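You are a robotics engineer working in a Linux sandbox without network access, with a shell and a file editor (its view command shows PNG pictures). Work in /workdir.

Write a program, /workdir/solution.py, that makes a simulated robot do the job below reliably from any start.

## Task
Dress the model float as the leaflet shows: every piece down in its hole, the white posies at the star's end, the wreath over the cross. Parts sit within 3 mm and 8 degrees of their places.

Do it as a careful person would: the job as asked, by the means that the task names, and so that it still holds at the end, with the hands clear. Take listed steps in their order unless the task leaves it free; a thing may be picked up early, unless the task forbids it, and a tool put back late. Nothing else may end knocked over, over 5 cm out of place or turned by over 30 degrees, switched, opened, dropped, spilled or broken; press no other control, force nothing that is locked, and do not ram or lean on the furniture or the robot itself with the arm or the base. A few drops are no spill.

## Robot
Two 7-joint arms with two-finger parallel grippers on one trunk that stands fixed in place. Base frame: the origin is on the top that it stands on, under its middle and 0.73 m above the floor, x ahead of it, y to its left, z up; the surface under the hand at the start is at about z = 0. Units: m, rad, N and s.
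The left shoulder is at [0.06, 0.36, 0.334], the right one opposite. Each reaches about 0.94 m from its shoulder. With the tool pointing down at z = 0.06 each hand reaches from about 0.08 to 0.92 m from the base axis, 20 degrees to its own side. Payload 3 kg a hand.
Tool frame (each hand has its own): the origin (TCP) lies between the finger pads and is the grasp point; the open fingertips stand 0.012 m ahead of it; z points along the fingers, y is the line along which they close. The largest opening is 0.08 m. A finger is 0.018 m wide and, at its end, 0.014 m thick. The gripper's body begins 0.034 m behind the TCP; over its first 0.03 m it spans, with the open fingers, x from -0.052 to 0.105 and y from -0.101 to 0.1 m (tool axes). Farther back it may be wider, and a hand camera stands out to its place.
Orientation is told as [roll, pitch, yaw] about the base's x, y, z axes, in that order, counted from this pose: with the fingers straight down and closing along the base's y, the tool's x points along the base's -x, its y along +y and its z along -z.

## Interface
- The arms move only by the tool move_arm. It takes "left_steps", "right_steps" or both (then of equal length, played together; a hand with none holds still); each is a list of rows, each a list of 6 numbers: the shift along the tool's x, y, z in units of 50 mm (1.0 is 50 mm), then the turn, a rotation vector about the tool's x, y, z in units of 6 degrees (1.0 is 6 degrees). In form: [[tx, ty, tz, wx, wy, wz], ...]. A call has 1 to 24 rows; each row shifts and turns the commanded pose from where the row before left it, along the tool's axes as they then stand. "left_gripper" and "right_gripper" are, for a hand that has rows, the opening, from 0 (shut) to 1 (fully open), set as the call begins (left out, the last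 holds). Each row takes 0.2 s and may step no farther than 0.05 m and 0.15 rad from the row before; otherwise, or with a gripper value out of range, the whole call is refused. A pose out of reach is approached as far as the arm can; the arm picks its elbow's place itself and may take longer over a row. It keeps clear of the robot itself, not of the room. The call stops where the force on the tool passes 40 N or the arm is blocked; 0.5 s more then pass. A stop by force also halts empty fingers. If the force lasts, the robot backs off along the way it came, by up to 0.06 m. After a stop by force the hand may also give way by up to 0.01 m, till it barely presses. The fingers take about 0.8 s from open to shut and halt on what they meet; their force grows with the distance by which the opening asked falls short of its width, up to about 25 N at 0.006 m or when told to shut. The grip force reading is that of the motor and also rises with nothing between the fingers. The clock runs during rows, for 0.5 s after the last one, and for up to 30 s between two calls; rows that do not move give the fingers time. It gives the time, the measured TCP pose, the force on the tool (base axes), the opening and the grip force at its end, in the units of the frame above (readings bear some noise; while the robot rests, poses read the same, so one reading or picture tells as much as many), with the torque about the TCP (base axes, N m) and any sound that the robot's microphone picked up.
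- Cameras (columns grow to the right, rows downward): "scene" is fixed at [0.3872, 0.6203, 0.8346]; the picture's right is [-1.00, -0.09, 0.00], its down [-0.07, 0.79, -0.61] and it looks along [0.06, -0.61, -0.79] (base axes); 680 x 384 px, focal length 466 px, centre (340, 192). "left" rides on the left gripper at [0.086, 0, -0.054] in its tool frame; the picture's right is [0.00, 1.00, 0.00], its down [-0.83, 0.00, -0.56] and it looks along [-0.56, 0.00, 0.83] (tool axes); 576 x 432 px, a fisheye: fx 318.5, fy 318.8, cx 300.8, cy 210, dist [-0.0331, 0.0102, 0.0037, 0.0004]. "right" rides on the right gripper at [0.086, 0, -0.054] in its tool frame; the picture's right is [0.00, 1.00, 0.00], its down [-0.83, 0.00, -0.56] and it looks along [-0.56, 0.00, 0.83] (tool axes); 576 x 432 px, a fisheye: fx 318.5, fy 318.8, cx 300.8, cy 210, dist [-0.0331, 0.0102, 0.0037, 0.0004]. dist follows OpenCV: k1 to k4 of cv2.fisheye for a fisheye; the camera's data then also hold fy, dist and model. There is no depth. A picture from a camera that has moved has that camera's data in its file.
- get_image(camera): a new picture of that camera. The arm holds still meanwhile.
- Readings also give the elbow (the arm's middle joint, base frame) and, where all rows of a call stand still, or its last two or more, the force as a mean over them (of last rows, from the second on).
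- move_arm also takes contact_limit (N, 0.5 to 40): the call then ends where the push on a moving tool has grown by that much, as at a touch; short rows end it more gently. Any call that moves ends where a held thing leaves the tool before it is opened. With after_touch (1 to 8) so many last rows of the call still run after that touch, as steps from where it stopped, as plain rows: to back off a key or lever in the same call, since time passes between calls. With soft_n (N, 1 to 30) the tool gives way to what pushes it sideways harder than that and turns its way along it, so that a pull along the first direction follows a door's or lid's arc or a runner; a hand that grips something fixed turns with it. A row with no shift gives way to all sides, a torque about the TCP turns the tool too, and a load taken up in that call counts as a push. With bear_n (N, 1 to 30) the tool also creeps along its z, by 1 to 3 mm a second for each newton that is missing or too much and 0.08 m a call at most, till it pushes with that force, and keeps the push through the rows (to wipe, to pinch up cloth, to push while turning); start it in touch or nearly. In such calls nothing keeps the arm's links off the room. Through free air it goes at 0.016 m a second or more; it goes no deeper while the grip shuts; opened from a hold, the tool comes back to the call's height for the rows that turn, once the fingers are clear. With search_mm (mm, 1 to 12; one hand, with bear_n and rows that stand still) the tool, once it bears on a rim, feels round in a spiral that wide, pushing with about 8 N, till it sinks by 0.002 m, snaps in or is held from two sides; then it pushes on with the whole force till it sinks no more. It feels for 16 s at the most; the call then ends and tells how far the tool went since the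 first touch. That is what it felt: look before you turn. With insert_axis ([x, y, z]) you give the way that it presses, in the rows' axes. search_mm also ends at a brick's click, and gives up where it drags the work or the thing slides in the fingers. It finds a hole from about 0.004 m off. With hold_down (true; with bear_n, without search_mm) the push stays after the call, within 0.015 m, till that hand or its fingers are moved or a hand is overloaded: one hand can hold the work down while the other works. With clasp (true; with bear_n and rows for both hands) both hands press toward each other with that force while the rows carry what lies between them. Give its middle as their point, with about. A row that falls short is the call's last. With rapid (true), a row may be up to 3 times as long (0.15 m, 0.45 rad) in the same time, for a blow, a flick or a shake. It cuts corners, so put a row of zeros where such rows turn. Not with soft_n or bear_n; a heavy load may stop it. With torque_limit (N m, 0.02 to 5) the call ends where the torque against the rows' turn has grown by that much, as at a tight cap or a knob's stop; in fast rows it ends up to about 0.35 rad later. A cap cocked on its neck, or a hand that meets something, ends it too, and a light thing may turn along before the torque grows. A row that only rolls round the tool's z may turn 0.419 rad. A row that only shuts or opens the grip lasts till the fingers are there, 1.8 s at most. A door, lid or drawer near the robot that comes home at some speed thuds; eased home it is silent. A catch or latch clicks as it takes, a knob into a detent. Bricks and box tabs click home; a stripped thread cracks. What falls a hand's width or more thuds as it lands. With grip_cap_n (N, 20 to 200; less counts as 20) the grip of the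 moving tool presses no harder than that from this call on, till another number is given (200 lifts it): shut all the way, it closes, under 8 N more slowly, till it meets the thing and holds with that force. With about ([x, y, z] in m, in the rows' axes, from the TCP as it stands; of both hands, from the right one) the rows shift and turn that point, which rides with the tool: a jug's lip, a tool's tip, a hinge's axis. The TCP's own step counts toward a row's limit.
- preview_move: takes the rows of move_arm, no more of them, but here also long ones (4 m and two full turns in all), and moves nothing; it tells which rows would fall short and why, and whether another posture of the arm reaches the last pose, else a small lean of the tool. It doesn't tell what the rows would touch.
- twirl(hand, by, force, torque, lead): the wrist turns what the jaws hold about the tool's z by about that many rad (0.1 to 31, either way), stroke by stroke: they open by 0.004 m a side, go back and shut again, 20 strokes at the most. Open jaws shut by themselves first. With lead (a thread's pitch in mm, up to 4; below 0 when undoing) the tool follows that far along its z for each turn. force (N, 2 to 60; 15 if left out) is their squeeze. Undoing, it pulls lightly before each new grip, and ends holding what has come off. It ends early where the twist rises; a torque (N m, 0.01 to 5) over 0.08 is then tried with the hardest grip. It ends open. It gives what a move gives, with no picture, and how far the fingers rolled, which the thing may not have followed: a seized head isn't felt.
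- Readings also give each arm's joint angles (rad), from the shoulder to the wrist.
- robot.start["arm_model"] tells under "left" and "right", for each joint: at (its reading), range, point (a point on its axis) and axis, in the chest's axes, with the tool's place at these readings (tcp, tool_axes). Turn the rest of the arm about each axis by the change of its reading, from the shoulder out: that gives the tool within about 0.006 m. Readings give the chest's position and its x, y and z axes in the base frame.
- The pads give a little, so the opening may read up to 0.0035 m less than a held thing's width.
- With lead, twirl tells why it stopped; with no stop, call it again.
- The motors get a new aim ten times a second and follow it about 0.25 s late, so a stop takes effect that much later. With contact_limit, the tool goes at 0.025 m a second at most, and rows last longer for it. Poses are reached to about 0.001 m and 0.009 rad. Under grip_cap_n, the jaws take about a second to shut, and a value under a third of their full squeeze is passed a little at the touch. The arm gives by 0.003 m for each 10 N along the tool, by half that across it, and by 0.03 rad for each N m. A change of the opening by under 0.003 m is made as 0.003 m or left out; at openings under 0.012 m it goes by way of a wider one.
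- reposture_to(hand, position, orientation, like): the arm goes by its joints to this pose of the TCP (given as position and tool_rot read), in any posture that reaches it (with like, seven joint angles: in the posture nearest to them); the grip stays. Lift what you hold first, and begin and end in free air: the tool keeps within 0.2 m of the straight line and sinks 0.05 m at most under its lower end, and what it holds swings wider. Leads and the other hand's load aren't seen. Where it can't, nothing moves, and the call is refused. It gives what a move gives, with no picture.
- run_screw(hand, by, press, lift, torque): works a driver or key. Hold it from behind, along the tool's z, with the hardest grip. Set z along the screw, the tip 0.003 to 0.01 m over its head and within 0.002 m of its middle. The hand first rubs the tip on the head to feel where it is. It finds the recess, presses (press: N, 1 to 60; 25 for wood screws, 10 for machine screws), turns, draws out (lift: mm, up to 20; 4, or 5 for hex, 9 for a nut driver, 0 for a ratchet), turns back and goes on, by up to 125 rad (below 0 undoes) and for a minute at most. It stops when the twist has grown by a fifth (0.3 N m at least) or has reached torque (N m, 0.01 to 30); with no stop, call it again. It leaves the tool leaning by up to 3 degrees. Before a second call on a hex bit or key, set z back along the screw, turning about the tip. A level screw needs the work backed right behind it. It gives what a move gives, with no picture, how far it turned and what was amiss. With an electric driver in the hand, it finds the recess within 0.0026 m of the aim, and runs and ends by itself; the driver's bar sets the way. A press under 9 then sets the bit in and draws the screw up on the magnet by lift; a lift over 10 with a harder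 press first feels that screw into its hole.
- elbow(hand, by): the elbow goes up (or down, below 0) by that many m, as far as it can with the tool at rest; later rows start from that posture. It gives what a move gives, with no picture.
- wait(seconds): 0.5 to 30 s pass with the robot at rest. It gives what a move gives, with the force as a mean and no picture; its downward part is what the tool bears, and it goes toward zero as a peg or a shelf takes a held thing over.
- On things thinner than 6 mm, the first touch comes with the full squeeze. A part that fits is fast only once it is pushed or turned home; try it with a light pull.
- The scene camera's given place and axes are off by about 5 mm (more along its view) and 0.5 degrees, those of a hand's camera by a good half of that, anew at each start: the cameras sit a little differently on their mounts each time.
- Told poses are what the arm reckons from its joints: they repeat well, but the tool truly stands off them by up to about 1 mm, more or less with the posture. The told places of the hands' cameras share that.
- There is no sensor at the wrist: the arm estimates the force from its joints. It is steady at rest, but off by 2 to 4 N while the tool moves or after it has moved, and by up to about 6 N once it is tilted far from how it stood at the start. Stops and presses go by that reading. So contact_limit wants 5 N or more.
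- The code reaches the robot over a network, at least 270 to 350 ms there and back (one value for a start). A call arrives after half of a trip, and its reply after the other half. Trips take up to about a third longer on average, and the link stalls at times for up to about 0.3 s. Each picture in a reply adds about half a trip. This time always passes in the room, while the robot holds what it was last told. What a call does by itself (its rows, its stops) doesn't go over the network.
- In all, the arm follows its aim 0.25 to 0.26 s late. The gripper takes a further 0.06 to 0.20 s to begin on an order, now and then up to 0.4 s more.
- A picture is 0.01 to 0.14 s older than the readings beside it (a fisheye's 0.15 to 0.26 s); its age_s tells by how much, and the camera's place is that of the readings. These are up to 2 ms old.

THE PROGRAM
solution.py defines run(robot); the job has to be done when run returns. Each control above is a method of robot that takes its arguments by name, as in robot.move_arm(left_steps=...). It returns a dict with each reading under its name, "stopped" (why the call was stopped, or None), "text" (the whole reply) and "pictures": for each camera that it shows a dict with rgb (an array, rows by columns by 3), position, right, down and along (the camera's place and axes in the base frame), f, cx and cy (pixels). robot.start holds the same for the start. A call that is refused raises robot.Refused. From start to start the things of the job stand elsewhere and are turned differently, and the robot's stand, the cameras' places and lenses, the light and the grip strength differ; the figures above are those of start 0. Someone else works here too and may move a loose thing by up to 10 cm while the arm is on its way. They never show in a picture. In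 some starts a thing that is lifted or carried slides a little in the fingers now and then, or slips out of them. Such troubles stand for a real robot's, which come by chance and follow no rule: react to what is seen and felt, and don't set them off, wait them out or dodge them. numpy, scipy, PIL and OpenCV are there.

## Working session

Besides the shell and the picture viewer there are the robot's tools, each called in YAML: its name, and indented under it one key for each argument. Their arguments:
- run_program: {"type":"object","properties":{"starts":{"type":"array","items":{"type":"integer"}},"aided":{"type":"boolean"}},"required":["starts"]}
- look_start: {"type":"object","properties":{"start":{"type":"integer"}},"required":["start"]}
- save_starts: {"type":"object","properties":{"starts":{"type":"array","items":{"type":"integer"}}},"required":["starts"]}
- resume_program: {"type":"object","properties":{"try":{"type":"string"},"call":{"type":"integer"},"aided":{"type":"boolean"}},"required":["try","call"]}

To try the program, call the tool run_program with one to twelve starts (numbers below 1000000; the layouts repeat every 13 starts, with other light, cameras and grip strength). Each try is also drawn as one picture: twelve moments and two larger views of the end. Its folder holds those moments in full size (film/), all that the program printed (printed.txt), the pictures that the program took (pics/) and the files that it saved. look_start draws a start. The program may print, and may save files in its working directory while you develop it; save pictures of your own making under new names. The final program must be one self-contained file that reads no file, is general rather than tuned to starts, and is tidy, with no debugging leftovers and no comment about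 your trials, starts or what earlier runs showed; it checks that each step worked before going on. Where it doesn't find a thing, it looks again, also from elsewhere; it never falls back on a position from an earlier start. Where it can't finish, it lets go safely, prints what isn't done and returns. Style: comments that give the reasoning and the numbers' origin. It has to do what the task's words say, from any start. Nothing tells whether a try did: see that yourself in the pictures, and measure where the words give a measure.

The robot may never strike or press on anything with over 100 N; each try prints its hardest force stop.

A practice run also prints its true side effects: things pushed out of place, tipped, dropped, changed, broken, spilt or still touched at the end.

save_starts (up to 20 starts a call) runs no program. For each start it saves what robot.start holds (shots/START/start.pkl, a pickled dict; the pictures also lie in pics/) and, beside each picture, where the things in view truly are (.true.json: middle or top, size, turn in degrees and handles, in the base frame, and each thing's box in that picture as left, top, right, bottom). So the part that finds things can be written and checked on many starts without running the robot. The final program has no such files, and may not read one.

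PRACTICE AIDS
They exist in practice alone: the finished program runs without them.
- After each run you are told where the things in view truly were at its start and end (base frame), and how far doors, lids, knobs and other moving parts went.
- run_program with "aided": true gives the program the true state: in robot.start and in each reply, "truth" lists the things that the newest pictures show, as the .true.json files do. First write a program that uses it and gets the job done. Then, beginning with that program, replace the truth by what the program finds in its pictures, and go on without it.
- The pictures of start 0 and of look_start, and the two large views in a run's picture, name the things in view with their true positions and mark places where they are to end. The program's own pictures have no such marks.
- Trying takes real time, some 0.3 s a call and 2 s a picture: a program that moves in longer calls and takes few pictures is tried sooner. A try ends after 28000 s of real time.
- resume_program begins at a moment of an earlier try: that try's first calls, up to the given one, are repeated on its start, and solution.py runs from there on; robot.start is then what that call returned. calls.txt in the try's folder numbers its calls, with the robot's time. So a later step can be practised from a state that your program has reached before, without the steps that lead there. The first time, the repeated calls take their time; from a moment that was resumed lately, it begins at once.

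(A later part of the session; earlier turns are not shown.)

```bash
cd /workdir; cat src/70_job.py
```

```text
# ---------------------------------------------------------------- the job

# The sweep over the table: the spot that a camera looks at, its heading (degrees) and its lean (rad).
# Each part of the table shows in three pictures or more, and the headings differ enough to calibrate by.
SWEEP = {"right": [(0.66, -0.3, 45, 0), (0.7, -0.15, 0, 0.15), (0.55, -0.38, -45, 0),
                   (0.43, 0, -60, 0.1), (0.43, 0, 45, 0), (0.43, 0.02, 110, 0.3)],
         "left": [(0.3, 0.3, 0, 0.1), (0.45, 0.02, 45, 0), (0.43, 0, -45, 0),
                  (0.4, 0.02, -120, 0.2), (0.15, 0.17, -135, 0.25), (0.2, 0.2, -45, 0)]}
# How far a piece may be from where it was gripped (tool axes), and how far from a guess once it has slid.
# The pads hold it far more truly than one picture can tell its distance or its lean.
FIRM = np.array([1 * MM, 0.7 * MM, 0.1 * MM, 1.5 * DEG, 0.2 * DEG, 2 * DEG])
SLID = np.array([2.5 * MM, 0.7 * MM, 2.5 * MM, 1 * DEG, 5 * DEG, 2 * DEG])
THINNEST = 4 * MM  # the least opening that an 8 mm pin can read
DOUBTS = 3     # poor pictures in a row before a load is laid down; one may be due to a ground of its own colour
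PATIENCE = 20  # setbacks in a row before a step is put off
ROUNDS = 2     # times that the steps are gone through
RESCUES = 10   # moves that may be spent on pieces before their turn


def likely_slides(load, view, backdrop, turn):
    """The poses that best match the picture's colours, of those that the load may have slid to.

    It slides between the pads, and turns about the line that they close along by `turn` at the most.
    """
    slides = np.zeros((1, 6))
    for draws, spread, count in ((1500, 1, 8), (60, 0.25, 5)):
        slides = np.repeat(slides, draws, axis=0)
        slides += RANDOM.normal(size=slides.shape) * (7 * MM, 0, 11 * MM, 0, turn / 2, 0) * spread
        poses = pose(slides[:, :3], rot(slides[:, 3:])) @ load.gripped
        x, y, z = np.abs(carry(poses, load.model.cloud) - 2 * MM * UP).T
        pinched = ((x < 10 * MM) & (z < 11 * MM) & (y > view.opening / 2 - 2 * MM)).any(0) & (np.abs(slides[:, 4]) < turn)
        best = np.argsort(np.where(pinched, -judge(backdrop, load.model, view.tool @ poses, every=2)[0], np.inf))[:count]
        slides = slides[best]
    return list(view.tool @ poses[best])


class Job:
    def __init__(self, robot):
        readings = dict(robot.start)
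        self.arms = left, right = [Arm(robot, side, readings) for side in ("left", "right")]
        left.other, right.other = right, left
        self.scene, self.sure = None, False  # what lies where, and whether that still holds
        self.setbacks, self.tried = 0, []    # since the last success: their number, and the tool poses that the hand came down to
        self.rescues, self.left_lying = 0, []

    # ------------------------------------------------------------ moving and looking

    def travel(self, arm, posture, heights, opening=None):
        """Take the arm to a posture; the fingers move only once they are up."""
        corners, arm.parked = find_path(arm, posture, heights), False
        way = list(arm.forward(np.vstack([evenly(corners), posture]))[0])
        by_joints = np.abs(np.diff(corners, axis=0)).max() > 0.5
        if (by_joints or opening and opening > arm.width + 5 * MM) and not arm.is_at(way[0], 4 * MM):
            arm.expect_free(arm.follow([way.pop(0)]))
        if by_joints:
            for corner in corners[1:]:
                arm.turn_joints(corner)
            way = way[-1:]
        if not arm.is_at(way[-1], 4 * MM) or opening is not None and abs(opening - arm.width) > 2 * MM:
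            arm.expect_free(arm.follow(way, opening=opening))

    def park(self, arm, work, heights):
        """Have the arm wait at home while the other works at a pose. Its shoulder isn't turned with the other hand near it."""
        waiting = waiting_postures(arm, work[None])[0]
        if np.abs(waiting - arm.joints)[:6].max() > 0.4:
            if near_foot(arm, arm.other.tool):
                self.travel(arm.other, home(arm.other), heights)
            self.travel(arm, waiting, heights)
        arm.parked = True

    def go(self, arm, goal, heights, opening=None, work=None):
        """Take the tool to the goal, in the posture that suits the pose where it will then work."""
        work = goal if work is None else work
        posture, spare = arm.solve(goal[None], reachable(arm, work[None], heights)[1])
        if spare[0] < 0:
            raise Hitch(f"the {arm.side} hand can't reach its aim")
        # An arm that only has to turn its shoulder back does so once this hand has left its foot.
        leaving = near_foot(arm.other, arm.tool) and not near_foot(arm.other, np.array([goal, work])).any()
        if not (leaving and arm.other.parked):
            self.park(arm.other, work, heights)
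        self.travel(arm, posture[0], heights, opening)
        self.park(arm.other, work, heights)

    def look(self, arm, expected=None):
        """A picture, in which the load is measured first: it may have slid."""
        view = arm.look()
        if arm.load:
            self.find_load(arm, view, expected)
        view.robot_parts += [holder.held for holder in self.arms if holder.load]
        return view

    def look_at(self, arm, target, heading, lean=0.45, distance=0.2, heights=None):
        """Take the camera over a target; unless told otherwise, so high that a thing that was moved isn't hit."""
        scenery = None if heights is UNSEEN else self.scene.heights()
        heights, target = heights or self.scene.safe_heights(), np.asarray(target)
        self.go(arm, viewpoint(arm, target, heading, lean, distance, heights, scenery), heights,
                opening=None if arm.load else OPEN)
        return self.look(arm)

    def find_load(self, arm, view, expected):
        load, tool = arm.load, arm.tool
        if arm.width < THINNEST:
            arm.load = None
            raise Trouble(f"the {load.kind} has slipped out of the fingers")
        others = self.scene.around(arm.held, 0)
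        best = Fit(load.model, tool @ load.gripped, [view], FIRM, tool, others, spreads=(5, 2.5, 1.5))
        if best.count and best.support < 0.65:
            backdrop = [Backdrop(view, self.scene.table, self.scene.things)]
            # Held by a rim, it may turn by 60 degrees; the small turns are searched apart, lest the large ones crowd them out.
            guesses = likely_slides(load, view, backdrop, 25 * DEG) + likely_slides(load, view, backdrop, 75 * DEG)
            guesses += [tool @ pose((0, 0, 0), rot((0, turn * DEG, 0))) @ load.gripped for turn in (-15, 15)]
            guesses += [tool @ between(load.gripped, load.untouched, share) for share in (0, 0.5, 1)]
            guesses += [] if expected is None else [expected]
            slid = max((Fit(load.model, T, [view], SLID, tool, others, spreads=(6, 4, 2.5, 1.5)) for T in guesses),
                       key=lambda fit: fit.support)
            # So loose a fit finds more edges than a firm one even if nothing has slid, and may then be 3.5 mm off. Hence it
            # has to find a quarter more of the outline; a tenth will do for a small turn that the colours speak for too.
            firm_colours, slid_colours = judge(backdrop, load.model, np.array([best.T, slid.T]))[0]
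            likely = slid_colours - firm_colours > 0.05 * abs(firm_colours) and angle(slid.T[:3, 2], best.T[:3, 2]) < 25 * DEG
            if (slid.support > max(best.support + (0.1 if likely else 0.25), 0.5)
                    and not sits_at(load.kind, slid.T, tool @ load.gripped, 3.5 * MM, 4 * DEG)):
                best, load.gripped = slid, inv(tool) @ slid.T
        load.doubts = 0 if best.support > 0.4 else load.doubts + 1
        if best.support > 0.5:  # against a ground of its own colour, a fit is worse than the last one
            load.T = inv(tool) @ best.T

    # ------------------------------------------------------------ taking stock

    def survey(self):
        """Look over the whole table from above all that can stand on it, then nearer by for what is still missing."""
        sweeps = {arm: [] for arm in self.arms}
        for arm in self.arms:
            if arm.width < THINNEST:
                arm.load = None
        for arm in self.arms:
            shift = RANDOM.uniform(-25, 25) if self.scene else 0  # a second sweep shouldn't miss what the first did
            for x, y, heading, lean in SWEEP[arm.side]:
                with contextlib.suppress(Hitch):
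                    sweeps[arm].append(self.look_at(arm, (x, y, 0), (heading + shift) * DEG, lean, 0.39, UNSEEN))
            if len(sweeps[arm]) < 4:
                raise Trouble(f"the {arm.side} camera couldn't look over the table")
        views = [view for arm in self.arms for view in sweeps[arm]]
        untuned = [arm for arm in self.arms[::-1] if not arm.calibrated]
        for arm in untuned:
            arm.mount[:], arm.white[:] = np.eye(4), table_colour(sweeps[arm])
        scene = Scene(views, self.arms)
        for arm in untuned:
            calibrate(scene.float, sweeps[arm], arm.mount)
        scene.fit(scene.float, views, spreads=(6, 4, 2, 1))
        backdrops = scene.take_stock(views, self.scene)
        self.scene = scene
        for arm in untuned:
            self.tune(arm, sweeps[arm])
        for piece in list(scene.loose):  # from far off, one end of a lying piece may be taken for the other
            if piece in scene.loose and not scene.holder_of(piece):
                with contextlib.suppress(Trouble):
                    self.find_again(piece)
        for place in scene.hiding_places(backdrops) if scene.lacks() else []:
            if scene.lacks():
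                with contextlib.suppress(Hitch):
                    self.search(place)
        self.sure = True

    def tune(self, arm, far_views):
        """Near views of the float tell a camera's shift on its mount from its turn; far ones alone can't."""
        scene, facing_in = self.scene, -arm.sign * 45 * DEG
        views = [self.look_at(arm, spot(scene.float.T, (0, 0, 0.09)), facing_in + turn * DEG, lean, 0.19, scene.heights())
                 for turn, lean in ((-90, 0.5), (0, 0.3), (90, 0.5))]
        calibrate(scene.float, far_views + views, arm.mount, scene.but(scene.float))
        for view in views:
            scene.confirm([view])
        arm.calibrated = True

    def search(self, place, hunches=()):
        """Look at a place from three sides, with the arm that is half stretched there, and find what lies there anew."""
        scene, views = self.scene, []
        arm = min(self.arms, key=lambda arm: abs(np.linalg.norm((place - arm.points[0])[:2]) - 0.45) + bool(arm.load))
        out = place - arm.points[0]
        for turn in np.array([-80, 0, 80]) + RANDOM.uniform(-25, 25):
            with contextlib.suppress(Hitch):
                views.append(self.look_at(arm, place, np.arctan2(out[1], out[0]) + turn * DEG, 0.35, 0.26))
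        if len(views) < 2:
            raise Hitch(f"the {arm.side} camera can't be brought over that spot")
        scene.confirm(views)
        lying = [piece for piece in scene.loose if not scene.holder_of(piece) and np.linalg.norm((piece.centre - place)[:2]) < 0.05]
        scene.loose = [piece for piece in scene.loose if piece not in lying]
        scene.find_pieces([Backdrop(view, scene.table, scene.things) for view in views], [*hunches, *lying])

    def find_again(self, piece):
        """Find a piece whose pose is in doubt; one that was let go of or pushed may have rolled on."""
        scene = self.scene
        scene.loose.remove(piece)
        missing = scene.missing(piece.kind)
        for _ in range(2):
            with contextlib.suppress(Hitch):
                self.search(piece.centre, [Thing(piece.kind, piece.model, piece.T, FREE)])
            if scene.missing(piece.kind) < missing:
                return
        raise Trouble(f"the {piece.kind} isn't where it was")

    def measure(self, piece, views):
        """Find the piece and what stands near it as this hand's camera sees them."""
        scene = self.scene
        scene.confirm(views[-1:])
        for other in scene.loose:
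            if other is not piece and np.linalg.norm(other.centre - piece.centre) < 0.16:
                fit = Fit(other.model, other.T, views, other.slack / 2, others=scene.around(other))
                if fit.count > 25 and fit.support > 0.55 and (other.slack is FLAT or len(views) > 2):
                    other.T = fit.T
        fit = scene.fit(piece, views[-1:] if piece.slack is FLAT else views, spreads=(6, 4, 2, 1.5))
        if fit.support < 0.35:
            raise Trouble(f"the {piece.kind} isn't where it was")

    def inspect(self):
        """Whether every piece shows in its place, seen from the float's four sides. Those that don't are struck out."""
        scene, views = self.scene, []
        for arm in self.arms:
            for turn in (0, 90):
                views.append(self.look_at(arm, spot(scene.float.T, (0, 0, 0.12)), -arm.sign * (45 + turn) * DEG, 0.6, 0.3))
        scene.confirm(views)
        for place, piece in list(scene.seated.items()):
            fit = Fit(piece.model, piece.T, views, FREE / 2, others=scene.around(piece), spreads=(4, 2, 1.5))
            # A piece in its hole can't be 3 mm off, but such a fit may be; one that isn't in stands 12 mm high.
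            if fit.count > 30 and (fit.support < 0.35 or not sits_at(piece.kind, fit.T, piece.T, 4 * MM)):
                del scene.seated[place]
        return len(scene.seated) == len(PLACES)

    # ------------------------------------------------------------ taking a piece

    def best_first(self, moves):
        """Picks or pushes by their merit; those like one that led nowhere come later."""
        def merit(move):
            return move.merit - sum(0.5 + 2 * (angle(T[:3, 0], move.tool[:3, 0]) < 15 * DEG) for T in self.tried
                                    if np.linalg.norm((T - move.tool)[:3, 3]) < 0.02)
        return sorted(moves, key=merit, reverse=True)

    def choose_pick(self, pieces, places, arms):
        """The best way to take one of the pieces that leads on to one of the places; else one to lay it down by."""
        scene, spare, seen = self.scene, [], set()
        for grips in (square_grips, askew_grips):
            picks = self.best_first([pick for piece in pieces for pick in list_picks(piece, scene.but(piece), arms, grips)])
            for pick in picks if places else []:
                load = pick.load
                like = (pick.arm, pick.site, *np.round(load.T[:3, 2], 1), round(load.T[2, 3] / (3 * MM)),
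                        *np.round(load.T[:3, 0] * bool(TURNS[load.kind]), 1))
                if like not in seen and len(seen) < 40:
                    seen.add(like)
                    if (pick.site.role == "head" and self.choose_place(pick.arm, load, places)
                            or pick.site.role == "foot" and plan_handover(pick.arm, load, scene)):
< truncated lines 252-269 >
...r grips in (square_grips, askew_grips) for pick in list_picks(piece, fixed, self.arms, grips)]
        crowds = sorted((in_the_way(pick, neighbours) for pick in self.best_first(picks)[:60]), key=len)
        for other in dict.fromkeys(other for crowd in crowds for other in crowd):
            if move := self.choose_pick([other], [], self.arms) or self.choose_push(other, self.arms):
                return move
        return None

    def choose_rescue(self, places):
        """A pick or a push for a piece so near the float that what goes in before it would hem it in."""
        scene = self.scene
        for piece in scene.loose if self.rescues < RESCUES else []:
            if piece not in self.left_lying and FLOAT.distance(spot(inv(scene.float.T), piece.centre)) < 0.12:
                step = next(place.step for place in PLACES if place.kind == piece.kind)
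                by_then = scene.fixtures + [scene.piece_at(place) for place in PLACES if place.step <= step]
                if not any(pick.margin >= 3 * MM for pick in list_picks(piece, by_then, self.arms)):
                    own = [place for place in places if place.kind == piece.kind]
                    if move := self.choose_pick([piece], own, self.arms) or self.choose_push(piece, self.arms):
                        self.rescues += 1
                        return move
                self.left_lying.append(piece)
        return None

    def hover(self, move, choose):
        """Measure a piece from near by, choose the move anew and bring the hand over its start. Gives that move, or None."""
        arm, piece, scene = move.arm, move.piece, self.scene
        self.tried.append(move.tool)
        # One view places a piece that rests on a known level; a leaning one needs views from several sides.
        views = [self.look_at(arm, piece.centre, heading_of(move.tool) + turn * DEG)
                 for turn in ((0,) if piece.slack is FLAT else (-70, 70, 0))]
        self.measure(piece, views)
        for _ in range(3):
            self.tried.pop()
            if not (move := choose()):
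                raise Hitch(f"seen from near by, the {piece.kind} can't be got at")
            self.tried.append(move.tool)
            self.go(arm, clear_above(move.start, None, scene.heights(), 0.03), scene.heights(), move.opening, move.tool)
            before, point = piece.T, spot(inv(piece.T), move.tool[:3, 3])
            views.append(self.look(arm))
            self.measure(piece, views)
            shift = spot(piece.T - before, point)
            if np.linalg.norm(shift) < 2 * MM:
                break
        move.tool = shifted(move.tool, shift)
        return move

    def take(self, pick, places):
        arm, piece = pick.arm, pick.piece
        pick = self.hover(pick, lambda: self.choose_pick([piece], places, [arm]))
        if not arm.feel_to([pick.start, pick.tool]):
            arm.withdraw(ahead(arm.tool, -0.01))
            raise Trouble(f"the hand met something on its way to the {piece.kind}")
        self.close_on(arm, piece, pick.site, pick.opening, anyhow=self.setbacks and not self.scene.holder_of(piece))
        self.scene.loose.remove(piece)
        arm.withdraw(raised(arm.tool, 0.03))
        self.look(arm)

    def close_on(self, arm, piece, site, opening, anyhow=False):
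        """Grip the piece. With `anyhow`, a grip on a thinner part than planned will do to lay it down by."""
        arm.grip(0)
        # The pads give by up to 3.5 mm; a piece that is gripped askew may turn square only once it is lifted.
        as_planned = site.width - 6 * MM < arm.width
        if not (as_planned or anyhow and arm.width > THINNEST) or arm.width > max(site.width + 5 * MM, opening - 4 * MM):
            arm.grip(opening)
            arm.withdraw(ahead(arm.tool, -RUN_IN))
            raise Trouble(f"the fingers didn't close on the {piece.kind} as they should")
        arm.load = Load(piece, arm.tool, site, opening)
        if not as_planned:
            arm.load.tries = []

    def push(self, push):
        arm, piece = push.arm, push.piece
        push = self.hover(push, lambda: self.choose_push(piece, [arm]))
        if not arm.feel_to([push.tool]):
            arm.withdraw(raised(arm.tool, 0.02))
            raise Trouble(f"the hand met something on its way down to the {piece.kind}")
        arm.feel_to([shifted(push.tool, push.stroke)])
        piece.T = shifted(piece.T, (arm.tool - push.tool)[:3, 3] * (1, 1, 0))
        back = shifted(arm.tool, -4 * MM * unit(push.stroke))
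        arm.follow([back, raised(back, 0.03)], step=0.006, preview=False)
        self.find_again(piece)

    def lay_down(self, arm):
        scene, load = self.scene, arm.load
        tool = plan_rest(arm, load, scene.things, scene.table)
        scene.confirm([self.look_at(arm, spot(tool @ load.T, load.model.centre), heading_of(tool))])
        tool = plan_rest(arm, load, scene.things, scene.table)  # it may have slid on the way
        self.go(arm, clear_above(tool, load, scene.heights(), 0.02), scene.heights(), work=tool)
        arm.feel_to([tool])
        piece, arm.load = arm.held, None
        scene.loose.append(piece)
        arm.grip(max(load.opening, arm.width + 2 * FINGER_GAP))
        arm.withdraw(raised(arm.tool, 0.04))
        self.find_again(piece)

    def hand_over(self, giver, give, take):
        """The other hand takes the piece by its head, from where its own camera sees it."""
        taker, load, site, heights = giver.other, giver.load, SITES[giver.load.kind][0], self.scene.safe_heights()
        planned, grip = load.T, inv(give @ load.T) @ take
        self.go(giver, give, heights)
        self.look(giver)
        if not sits_at(load.kind, load.T, planned, 2.5 * MM):
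            return  # it has slid, so the meeting is planned anew
        piece, views = giver.held, []
        self.travel(taker, taker.solve(ahead(piece.T @ grip, -0.09)[None], taker.solve(take[None])[0])[0][0], heights, site.opening)
        try:
            for back in (0.035, 0):
                views.append(taker.look())
                fit = Fit(piece.model, giver.held.T, views, np.array([2.5 * MM] * 3 + [0.7 * DEG] * 3), spreads=(6, 4, 2, 1.5))
                if fit.support < 0.35:
                    raise Hitch(f"the {load.kind} isn't where the {giver.side} hand should hold it")
                piece.T = fit.T if TURNS[load.kind] else turned_like(fit.T, piece.T, 0)
                if not taker.feel_to([ahead(piece.T @ grip, -back)]):
                    raise Hitch("the hands met")
            self.close_on(taker, piece, site, site.opening)
        except Trouble:
            del load.tries[len(load.tries) // 2:]  # after two or three such failures it is laid down
            taker.withdraw(ahead(take, -0.1), step=0.02)
            self.look(giver)
            raise
        giver.load = None
        giver.grip(load.opening + 4 * MM)
        giver.withdraw(ahead(giver.tool, -0.08), step=0.02)
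        self.look(taker)

    # ------------------------------------------------------------ putting it in

    def choose_place(self, arm, load, places):
        """The first of the places that the load can be put into, and the tool's pose for that."""
        scene = self.scene
        for place in places:
            if place.kind == load.kind:
                goal = scene.goal(place)
                tool = plan_place(arm, load, goal, spot_map(scene.things, goal[:3, 3]), scene.heights())
                if tool is not None:
                    return place, tool
        return None

    def measure_goal(self, place, view):
        """Where the piece is to end as this camera sees it; what carries it stands a little loose in its own hole."""
        scene = self.scene
        scene.confirm([view])
        if not place.on:
            return scene.goal(place)
        carrier = scene.seated[place.on]
        fit = Fit(carrier.model, carrier.T, [view], PLAY, carrier.T, scene.around(carrier), spreads=(4, 2, 1.5))
        return (fit.T if fit.support > 0.4 else carrier.T) @ inv(place.on.T) @ place.T

    def seat(self, arm, place, tool):
        scene, load = self.scene, arm.load
        scene.confirm([self.look_at(arm, scene.goal(place)[:3, 3], heading_of(tool))])
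        if not (choice := self.choose_place(arm, load, [place])):
            return
        goal, tool = scene.goal(place), choice[1]
        near = spot_map(scene.things, goal[:3, 3])
        depth = -near.room(carry(goal, load.model.cloud), MM).min()  # how far it has to go in
        self.go(arm, clear_above(tool, load, scene.heights(), depth + 0.02), scene.heights(), work=tool)
        for lift in (depth + 4 * MM, -2 * MM):
            goal = turned_like(self.measure_goal(place, self.look(arm)), arm.held.T, TURNS[load.kind])
            tool = goal @ flat_pose(0, 0, 0, load.tries[0] * DEG) @ inv(load.T)
            if load.doubts >= DOUBTS or not clearance(near, raised(tool, 6 * MM)[None], load.opening)[0]:
                return  # it has slid, so the way in is planned anew
            arm.feel_to([raised(tool, max(depth + 4 * MM, arm.tool[2, 3] - tool[2, 3])), raised(tool, lift)], step=0.02 if lift > 0 else 0.004)
        if arm.tool[2, 3] - tool[2, 3] > 5 * MM:  # on the rim it would stand 12 mm high
            if load.kind == "cross":  # it is so long that a spiral would tip it in the pads and leave its foot where it is
                arm.tap_for_hole(tool)
            else:
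                arm.feel_for_hole()
        self.look(arm, expected=goal)
        load.tries.pop(0)
        # With its pin half way in, it drops home by itself; the spiral may have left it leaning in the pads.
        miss = inv(goal) @ arm.held.T
        if miss[2, 3] > 6.5 * MM or np.linalg.norm(miss[:2, 3]) > 8 * MM or miss[2, 2] < np.cos(15 * DEG):
            arm.withdraw(raised(arm.tool, depth + 0.02))
            raise Hitch(f"the {load.kind} doesn't go into its place")
        self.let_go(arm, goal, near)
        scene.seat(place)

    def let_go(self, arm, goal, near):
        """Open as wide as there is room for, centre the fingers on the piece so that neither hooks it, and lift them off."""
        load, arm.load = arm.load, None
        piece = inv(arm.tool) @ goal
        centred = arm.tool @ pose(spot(piece, UP * inv(piece)[2, 3]) * (0, 1, 0))
        openings = np.minimum(load.opening + np.array([0, 5, 10]) * MM, OPEN)
        roomy = clearance(near, np.array([raised(centred, 2 * MM)] * 3), openings) >= 3 * MM
        own = carry(inv(centred) @ goal, load.model.cloud)  # too wide, the fingers would hold the cross by its drapes
        roomy &= [Model(gripper_solids(opening), spacing=None).distance(own).min() > 2 * MM for opening in openings]
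        arm.grip(openings[roomy].max(initial=load.opening))
        arm.follow([centred, raised(centred, 0.05)], 0.0125, preview=False)
        if self.scene.shows(load.kind, goal, self.look(arm)):
            return
        arm.grip(0)
        if arm.width < THINNEST:
            raise Trouble(f"the {load.kind} didn't stay in its place")
        arm.load = load
        self.look(arm)
        raise Hitch(f"the {load.kind} has clung to a finger")

    # ------------------------------------------------------------ the whole

    def due(self, step):
        """The step's open places that can be filled; after three setbacks another one comes first."""
        seated = self.scene.seated
        places = [place for place in PLACES if place.step == step and place not in seated and (not place.on or place.on in seated)]
        turn = self.setbacks // 3 % max(len(places), 1)
        return places[turn:] + places[:turn]

    def advance(self, places):
        """Do the next thing toward filling one of the places."""
        scene = self.scene
        if arm := next((arm for arm in self.arms if arm.load), None):
            wanted = arm.load.doubts < DOUBTS and arm.load.tries and any(place.kind == arm.load.kind for place in places)
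            if wanted and (choice := self.choose_place(arm, arm.load, places)):
                self.seat(arm, *choice)
            elif wanted and (meetings := plan_handover(arm, arm.load, scene)):
                self.hand_over(arm, *meetings[RANDOM.integers(len(meetings)) if self.setbacks else 0])
            else:
                self.lay_down(arm)
            return
        pieces = [piece for piece in scene.loose if any(piece.kind == place.kind for place in places)]
        if not pieces:
            self.setbacks += PATIENCE // 3  # three surveys that don't show it are enough
            raise Trouble(f"no {places[0].kind} is to be seen")
        move = self.choose_rescue(places) or self.choose_pick(pieces, places, self.arms)
        if isinstance(move, Pick) and move.margin < 3 * MM and self.setbacks % 2:  # so tight a pick may be what failed
            move = self.choose_push(move.piece, self.arms) or move
        for piece in pieces:
            move = move or self.choose_push(piece, self.arms) or self.choose_clearing(piece)
        if isinstance(move, Pick):
            self.take(move, places if move.piece in pieces else [])
        elif move:
            self.push(move)
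        else:
            self.search(pieces[0].centre)
            raise Hitch(f"the {pieces[0].kind} can't be got at")

    def fill(self, step):
        """Fill the places of one step of the leaflet. After a trouble, and after every fourth hitch, the table is surveyed anew."""
        self.setbacks, self.tried, moves = 0, [], 0
        while self.setbacks < PATIENCE and moves < 3 * PATIENCE:
            try:
                if not self.sure:
                    self.survey()
                if not (places := self.due(step)):
                    return
                self.advance(places)
                moves += 1
                if len(self.due(step)) < len(places):
                    self.setbacks, self.tried, moves = 0, [], 0
            except (Trouble, ValueError) as trouble:  # the latter is a fit that had nothing to go by
                print(f"Setback: {trouble}.")
                self.setbacks += 1
                self.sure = self.sure and isinstance(trouble, Hitch) and self.setbacks % 4 > 0

    def run(self):
        for _ in range(ROUNDS):
            for step in sorted({place.step for place in PLACES}):
                self.fill(step)
            with contextlib.suppress(Trouble):
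                if self.scene and self.inspect():
                    break
            self.sure = False
        for arm in self.arms:
            with contextlib.suppress(Trouble):
                if arm.load:
                    self.lay_down(arm)
            with contextlib.suppress(Trouble):
                self.park(arm, arm.other.tool, UNSEEN)
        left_open = [place.kind for place in PLACES if not self.scene or place not in self.scene.seated]
        print("Not in place: " + ", ".join(left_open) + "." if left_open else "The float is dressed.")


def run(robot):
    Job(robot).run()
```

```bash
cd /workdir; sed -n 248,272p src/70_job.py; cat src/50_arms.py
```

```text
                if like not in seen and len(seen) < 40:
                    seen.add(like)
                    if (pick.site.role == "head" and self.choose_place(pick.arm, load, places)
                            or pick.site.role == "foot" and plan_handover(pick.arm, load, scene)):
                        return pick
            spare += picks
            if any(pick.margin > 3 * MM for pick in spare):
                break
        for pick in spare:  # only a hand that stands across the piece by 40 degrees can lean far enough to lay it flat
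            pick.merit += 4 * min(angle(pick.tool[:3, 2], -pick.piece.T[:3, 2]), 45 * DEG)
        return next(iter(self.best_first(spare)), None)

    def choose_push(self, piece, arms):
        if self.scene.holder_of(piece) and piece.kind != "wreath":  # its pin holds it
            return None
        return next(iter(self.best_first(list_pushes(piece, self.scene.but(piece), arms, self.scene.table))), None)

    def choose_clearing(self, piece):
        """A pick or a push that takes a neighbour out of the hand's way to the piece."""
        scene = self.scene
        fixed, neighbours = [*scene.fixtures, *scene.seated.values()], [other for other in scene.loose if other is not piece]
        picks = [pick for grips in (square_grips, askew_grips) for pick in list_picks(piece, fixed, self.arms, grips)]
        crowds = sorted((in_the_way(pick, neighbours) for pick in self.best_first(picks)[:60]), key=len)
        for other in dict.fromkeys(other for crowd in crowds for other in crowd):
            if move := self.choose_pick([other], [], self.arms) or self.choose_push(other, self.arms):

# ---------------------------------------------------------------- arms

LINK = 0.058  # the radius of the arm's links and joints


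class Arm:
    """One arm with its hand and camera. Both arms share `readings`, the newest reply."""

    # An elbow-up posture with the wrist in the middle of its range, and how much each joint is drawn to it.
    REST = np.array([0, 0, 0, 2.1, 0, 1.1, -0.785])
    PULL = np.array([0.1, 0.2, 0.5, 0.2, 0.5, 0.3, 0.0])

    def __init__(self, robot, side, readings):
        self.robot, self.side, self.readings = robot, side, readings
        self.sign = 1 if side == "left" else -1
        model = robot.start["arm_model"][side]
        chest = pose(readings["chest position"], np.array(readings["chest axes"]).T)
        self.at, self.range = np.array(model["at"]), np.array(model["range"])
        self.points, self.axes = carry(chest, np.array(model["point"])), unit(np.array(model["axis"]) @ chest[:3, :3].T)
        self.tool_at = chest @ pose(model["tcp"], rot(turn_of(np.array(model["tool_axes"]).T)))
        self.mount = np.eye(4)    # how far the camera sits off its place
        self.calibrated = self.parked = False
        self.white = np.ones(3)   # the table's colour in this camera
        self.load = None          # the piece in the fingers
        self.other = None

    def reading(self, name):
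        return np.array(self.readings[f"{self.side}_{name}"])

    @property
    def tool(self):
        return pose(self.reading("position"), Rotation.from_euler("xyz", self.reading("tool_rot")).as_matrix() @ FINGERS_DOWN)

    @property
    def joints(self):
        return self.reading("joint angles")

    @property
    def width(self):
        return float(self.reading("width"))

    def forward(self, q):
        """For n postures: the tool's poses, and the points and directions of the joints' axes."""
        R, t, points, axes = np.eye(3), np.zeros((len(q), 3)), [], []
        for point, axis, change in zip(self.points, self.axes, (q - self.at).T[:, :, None, None]):
            points.append(R @ point + t)
            axes.append(R @ axis + 0 * t)
            cross = np.cross(np.eye(3), axis)
            R = R @ (np.eye(3) + np.sin(change) * cross + (1 - np.cos(change)) * (cross @ cross))
            t = points[-1] - R @ point
        return pose(t, R) @ self.tool_at, np.stack(points, 1), np.stack(axes, 1)

    def solve(self, tools, near=None, swivel=0.0):
        """Postures for these tool poses, and how far each stays from a joint's end (below 0: out of reach).

        They are the nearest to the postures `near`, or else to the rest posture. `swivel` draws
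        the third joint toward that reading, which lays the elbow over to one side.
        """
        rest = self.REST + np.eye(7)[2] * swivel
        if near is None:
            q = np.tile(rest, (len(tools), 1))
            q[:, 0] = self.turn_toward(spot(tools, (0, 0, -0.2))) - swivel
            q[:, 6] += self.twist(self.forward(q)[0], tools)
        else:
            q = np.array(np.broadcast_to(near, (len(tools), 7)))
        low, high = self.range[:, 0] + 0.05, self.range[:, 1] - 0.05
        draws = near is None or swivel != 0
        for left in range(30 if draws else 14, -1, -1):
            now, points, axes = self.forward(q)
            # A radian counts as 0.3 m; the damping keeps the steps small near a stretched or folded arm.
            miss = np.hstack([tools[:, :3, 3] - now[:, :3, 3], 0.3 * turn_of(tools[:, :3, :3] @ np.swapaxes(now[:, :3, :3], 1, 2))])
            drawn = draws and left > 6
            if left == 0 or not drawn and np.abs(miss).max(initial=0) < 0.05 * MM:
                break
            slopes = np.concatenate([np.cross(axes, now[:, None, :3, 3] - points), 0.3 * axes], 2)
            drift = (rest - q) * self.PULL * 0.3 * drawn
            wanted = miss - np.einsum("nij,ni->nj", slopes, drift)
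            step = drift + (slopes @ np.linalg.solve(np.swapaxes(slopes, 1, 2) @ slopes + 5e-4 * np.eye(6), wanted[..., None]))[..., 0]
            q = q + step / np.maximum(1, np.abs(step).max(1) / 0.4)[:, None]
            q[:, :6] = np.clip(q[:, :6], low[:6], high[:6])
        if draws:
            q[:, 6] = (q[:, 6] - self.REST[6] + np.pi) % (2 * np.pi) - np.pi + self.REST[6]
        spare = np.minimum(q - self.range[:, 0], self.range[:, 1] - q).min(1)
        return q, np.where(np.linalg.norm(miss, axis=1) < 1.5 * MM, spare, -1.0)

    def turn_toward(self, points):
        """The first joint's reading at which the arm points at these places."""
        out = points - self.points[0]
        return np.arctan2(out[..., 1], out[..., 0]) * np.sign(self.axes[0, 2])

    def twist(self, now, tools):
        """The last joint's turn that best brings the tool's x axis round to where it is wanted."""
        x = np.einsum("nij,ni->nj", swing(now[:, :3, 2], tools[:, :3, 2]) @ now[:, :3, :3], tools[:, :3, 0])
        return np.arctan2(x[:, 1], x[:, 0]) * np.sign(self.axes[6] @ self.tool_at[:3, 2])

    def balls(self, q):
        """Centres of balls of radius LINK that cover the arm from the wrist back; the first seven lie below the elbow."""
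        tools, p, a = self.forward(q)
        p, a = np.swapaxes(p, 0, 1), np.swapaxes(a, 0, 1)
        along = unit(a[4] * np.sum(a[4] * (p[4] - p[3]), -1, keepdims=True))  # the two arms count this joint opposite ways
        forearm = [p[4] - along * back + a[5] * side for back, side in ((0, 0), (0, 0.072), (0.08, 0.062), (0.16, 0.03), (0.23, 0), (0.3, 0))]
        knuckles = [p[joint] + a[joint] * side * half for joint, half in ((3, 0.055), (1, 0.07)) for side in (-1, 1)]
        return np.stack([spot(tools, (0, 0, -0.22)), *forearm, *knuckles, *(p[1] + (p[2] - p[1]) * share for share in (0.3, 0.55, 0.8))], 1)

    def order(self, control, **arguments):
        try:
            self.readings.update(getattr(self.robot, control)(**arguments))
        except self.robot.Refused as refusal:
            raise Hitch(f"the {self.side} arm's order was refused: {refusal}")
        stopped = self.readings["stopped"]
        if stopped and self.load and "left the tool" in stopped:
            self.readings.update(self.robot.wait(seconds=1))  # the opening tells, once the fingers have shut
        return stopped

    def follow(self, goals, step=0.045, opening=None, preview=True, **options):
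        """Move straight from goal to goal. Gives why the arm was stopped, or None.

        An arm that falls short strays from its way, so the rows are previewed first.
        """
        goals = list(goals)
        if opening is not None:
            options[self.side + "_gripper"] = float(np.clip(opening / OPEN, 0, 1))
        while goals:
            rows, at = [], self.tool  # a call's rows count from where the tool is
            while goals and len(rows) < 24:
                whole = inv(at) @ goals[0]
                count = int(max(np.linalg.norm(whole[:3, 3]) / step, np.linalg.norm(turn_of(whole[:3, :3])) / 0.14)) + 1
                end = between(at, goals[0], 1 / count) if count > 1 else goals.pop(0)
                change, at = inv(at) @ end, end
                rows.append(np.r_[change[:3, 3] / (50 * MM), turn_of(change[:3, :3]) / (6 * DEG)].tolist())
            steps = {self.side + "_steps": rows}
            if preview and "short by" in self.robot.preview_move(**steps)["text"]:
                raise Hitch(f"the {self.side} hand can't get there from its posture")
            if stopped := self.order("move_arm", **steps, **options):
                return stopped
            if not self.is_at(at, 12 * MM):
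                return "it has strayed from its way"
        return None

    def expect_free(self, stopped):
        if stopped:
            raise Trouble(f"the {self.side} hand didn't get to its aim: {stopped}")

    def is_at(self, goal, within):
        miss = inv(goal) @ self.tool
        return np.linalg.norm(miss[:3, 3]) < within and np.linalg.norm(turn_of(miss[:3, :3])) < within / 0.12

    def grip(self, opening):
        self.follow([self.tool], opening=opening, preview=False)

    def withdraw(self, goal, step=0.006):
        """Go back the way that the hand came, slowly, so that a pin or a finger slides out without catching."""
        self.follow([goal], step, preview=False)

    def feel_to(self, goals, step=0.02):
        """Move through the goals till the hand touches something. 6 N is just over the force reading's drift."""
        self.follow(goals, step, contact_limit=6)
        return self.is_at(goals[-1], 3 * MM)

    def feel_for_hole(self):
        """Bear on a rim and feel round it in a spiral, straight down whichever way the hand leans."""
        self.order("move_arm", **{self.side + "_steps": [[0] * 6] * 3}, bear_n=8, search_mm=4,
                   insert_axis=(-UP @ self.tool[:3, :3]).tolist())

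    def tap_for_hole(self, seated):
        """Lift off a rim and come down beside the aim, on one side after the other. A peg's chamfer takes in 1.5 mm."""
        for turn in np.array([180, 0, 120, 240, 60, 300]) * DEG:
            aim = seated @ pose(1.5 * MM * np.array([np.cos(turn), np.sin(turn), 0]))
            self.follow([raised(self.tool, 6 * MM), raised(aim, self.tool[2, 3] - aim[2, 3] + 6 * MM)], 0.004, preview=False)
            self.feel_to([raised(aim, -2 * MM)], step=0.004)
            if self.tool[2, 3] - seated[2, 3] < 5 * MM:
                return

    def turn_joints(self, q):
        """Go to a posture with all joints turning evenly. Rows would let the elbow drift, so they are the second choice."""
        way = self.forward(np.linspace(self.joints, q, 17))[0]
        places = way[:, :3, 3]
        bulge = np.linalg.norm(places - np.linspace(places[0], places[-1], 17), axis=1).max()
        if bulge > 0.15 or places[:, 2].min() < places[[0, -1], 2].min() - 0.04:  # the robot allows 0.2 and 0.05
            self.turn_joints((self.joints + q) / 2)
            self.turn_joints(q)
            return
        try:
            stopped = self.order("reposture_to", hand=self.side, position=places[-1].tolist(), like=q.tolist(),
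                                 orientation=Rotation.from_matrix(way[-1, :3, :3] @ FINGERS_DOWN).as_euler("xyz").tolist())
        except Hitch:
            stopped = self.follow(way[1:])
        self.expect_free(stopped)

    def look(self):
        other_hand = Thing("hand", Model(gripper_solids(self.other.width), spacing=None), self.other.tool)
        self.readings.update(self.robot.get_image(camera=self.side))
        return View(self.readings["pictures"][self.side], self.mount, self.white, self.tool, self.width, [other_hand])

    @property
    def held(self):
        """The load in the base frame."""
        return Thing(self.load.kind, self.load.model, self.tool @ self.load.T)
```

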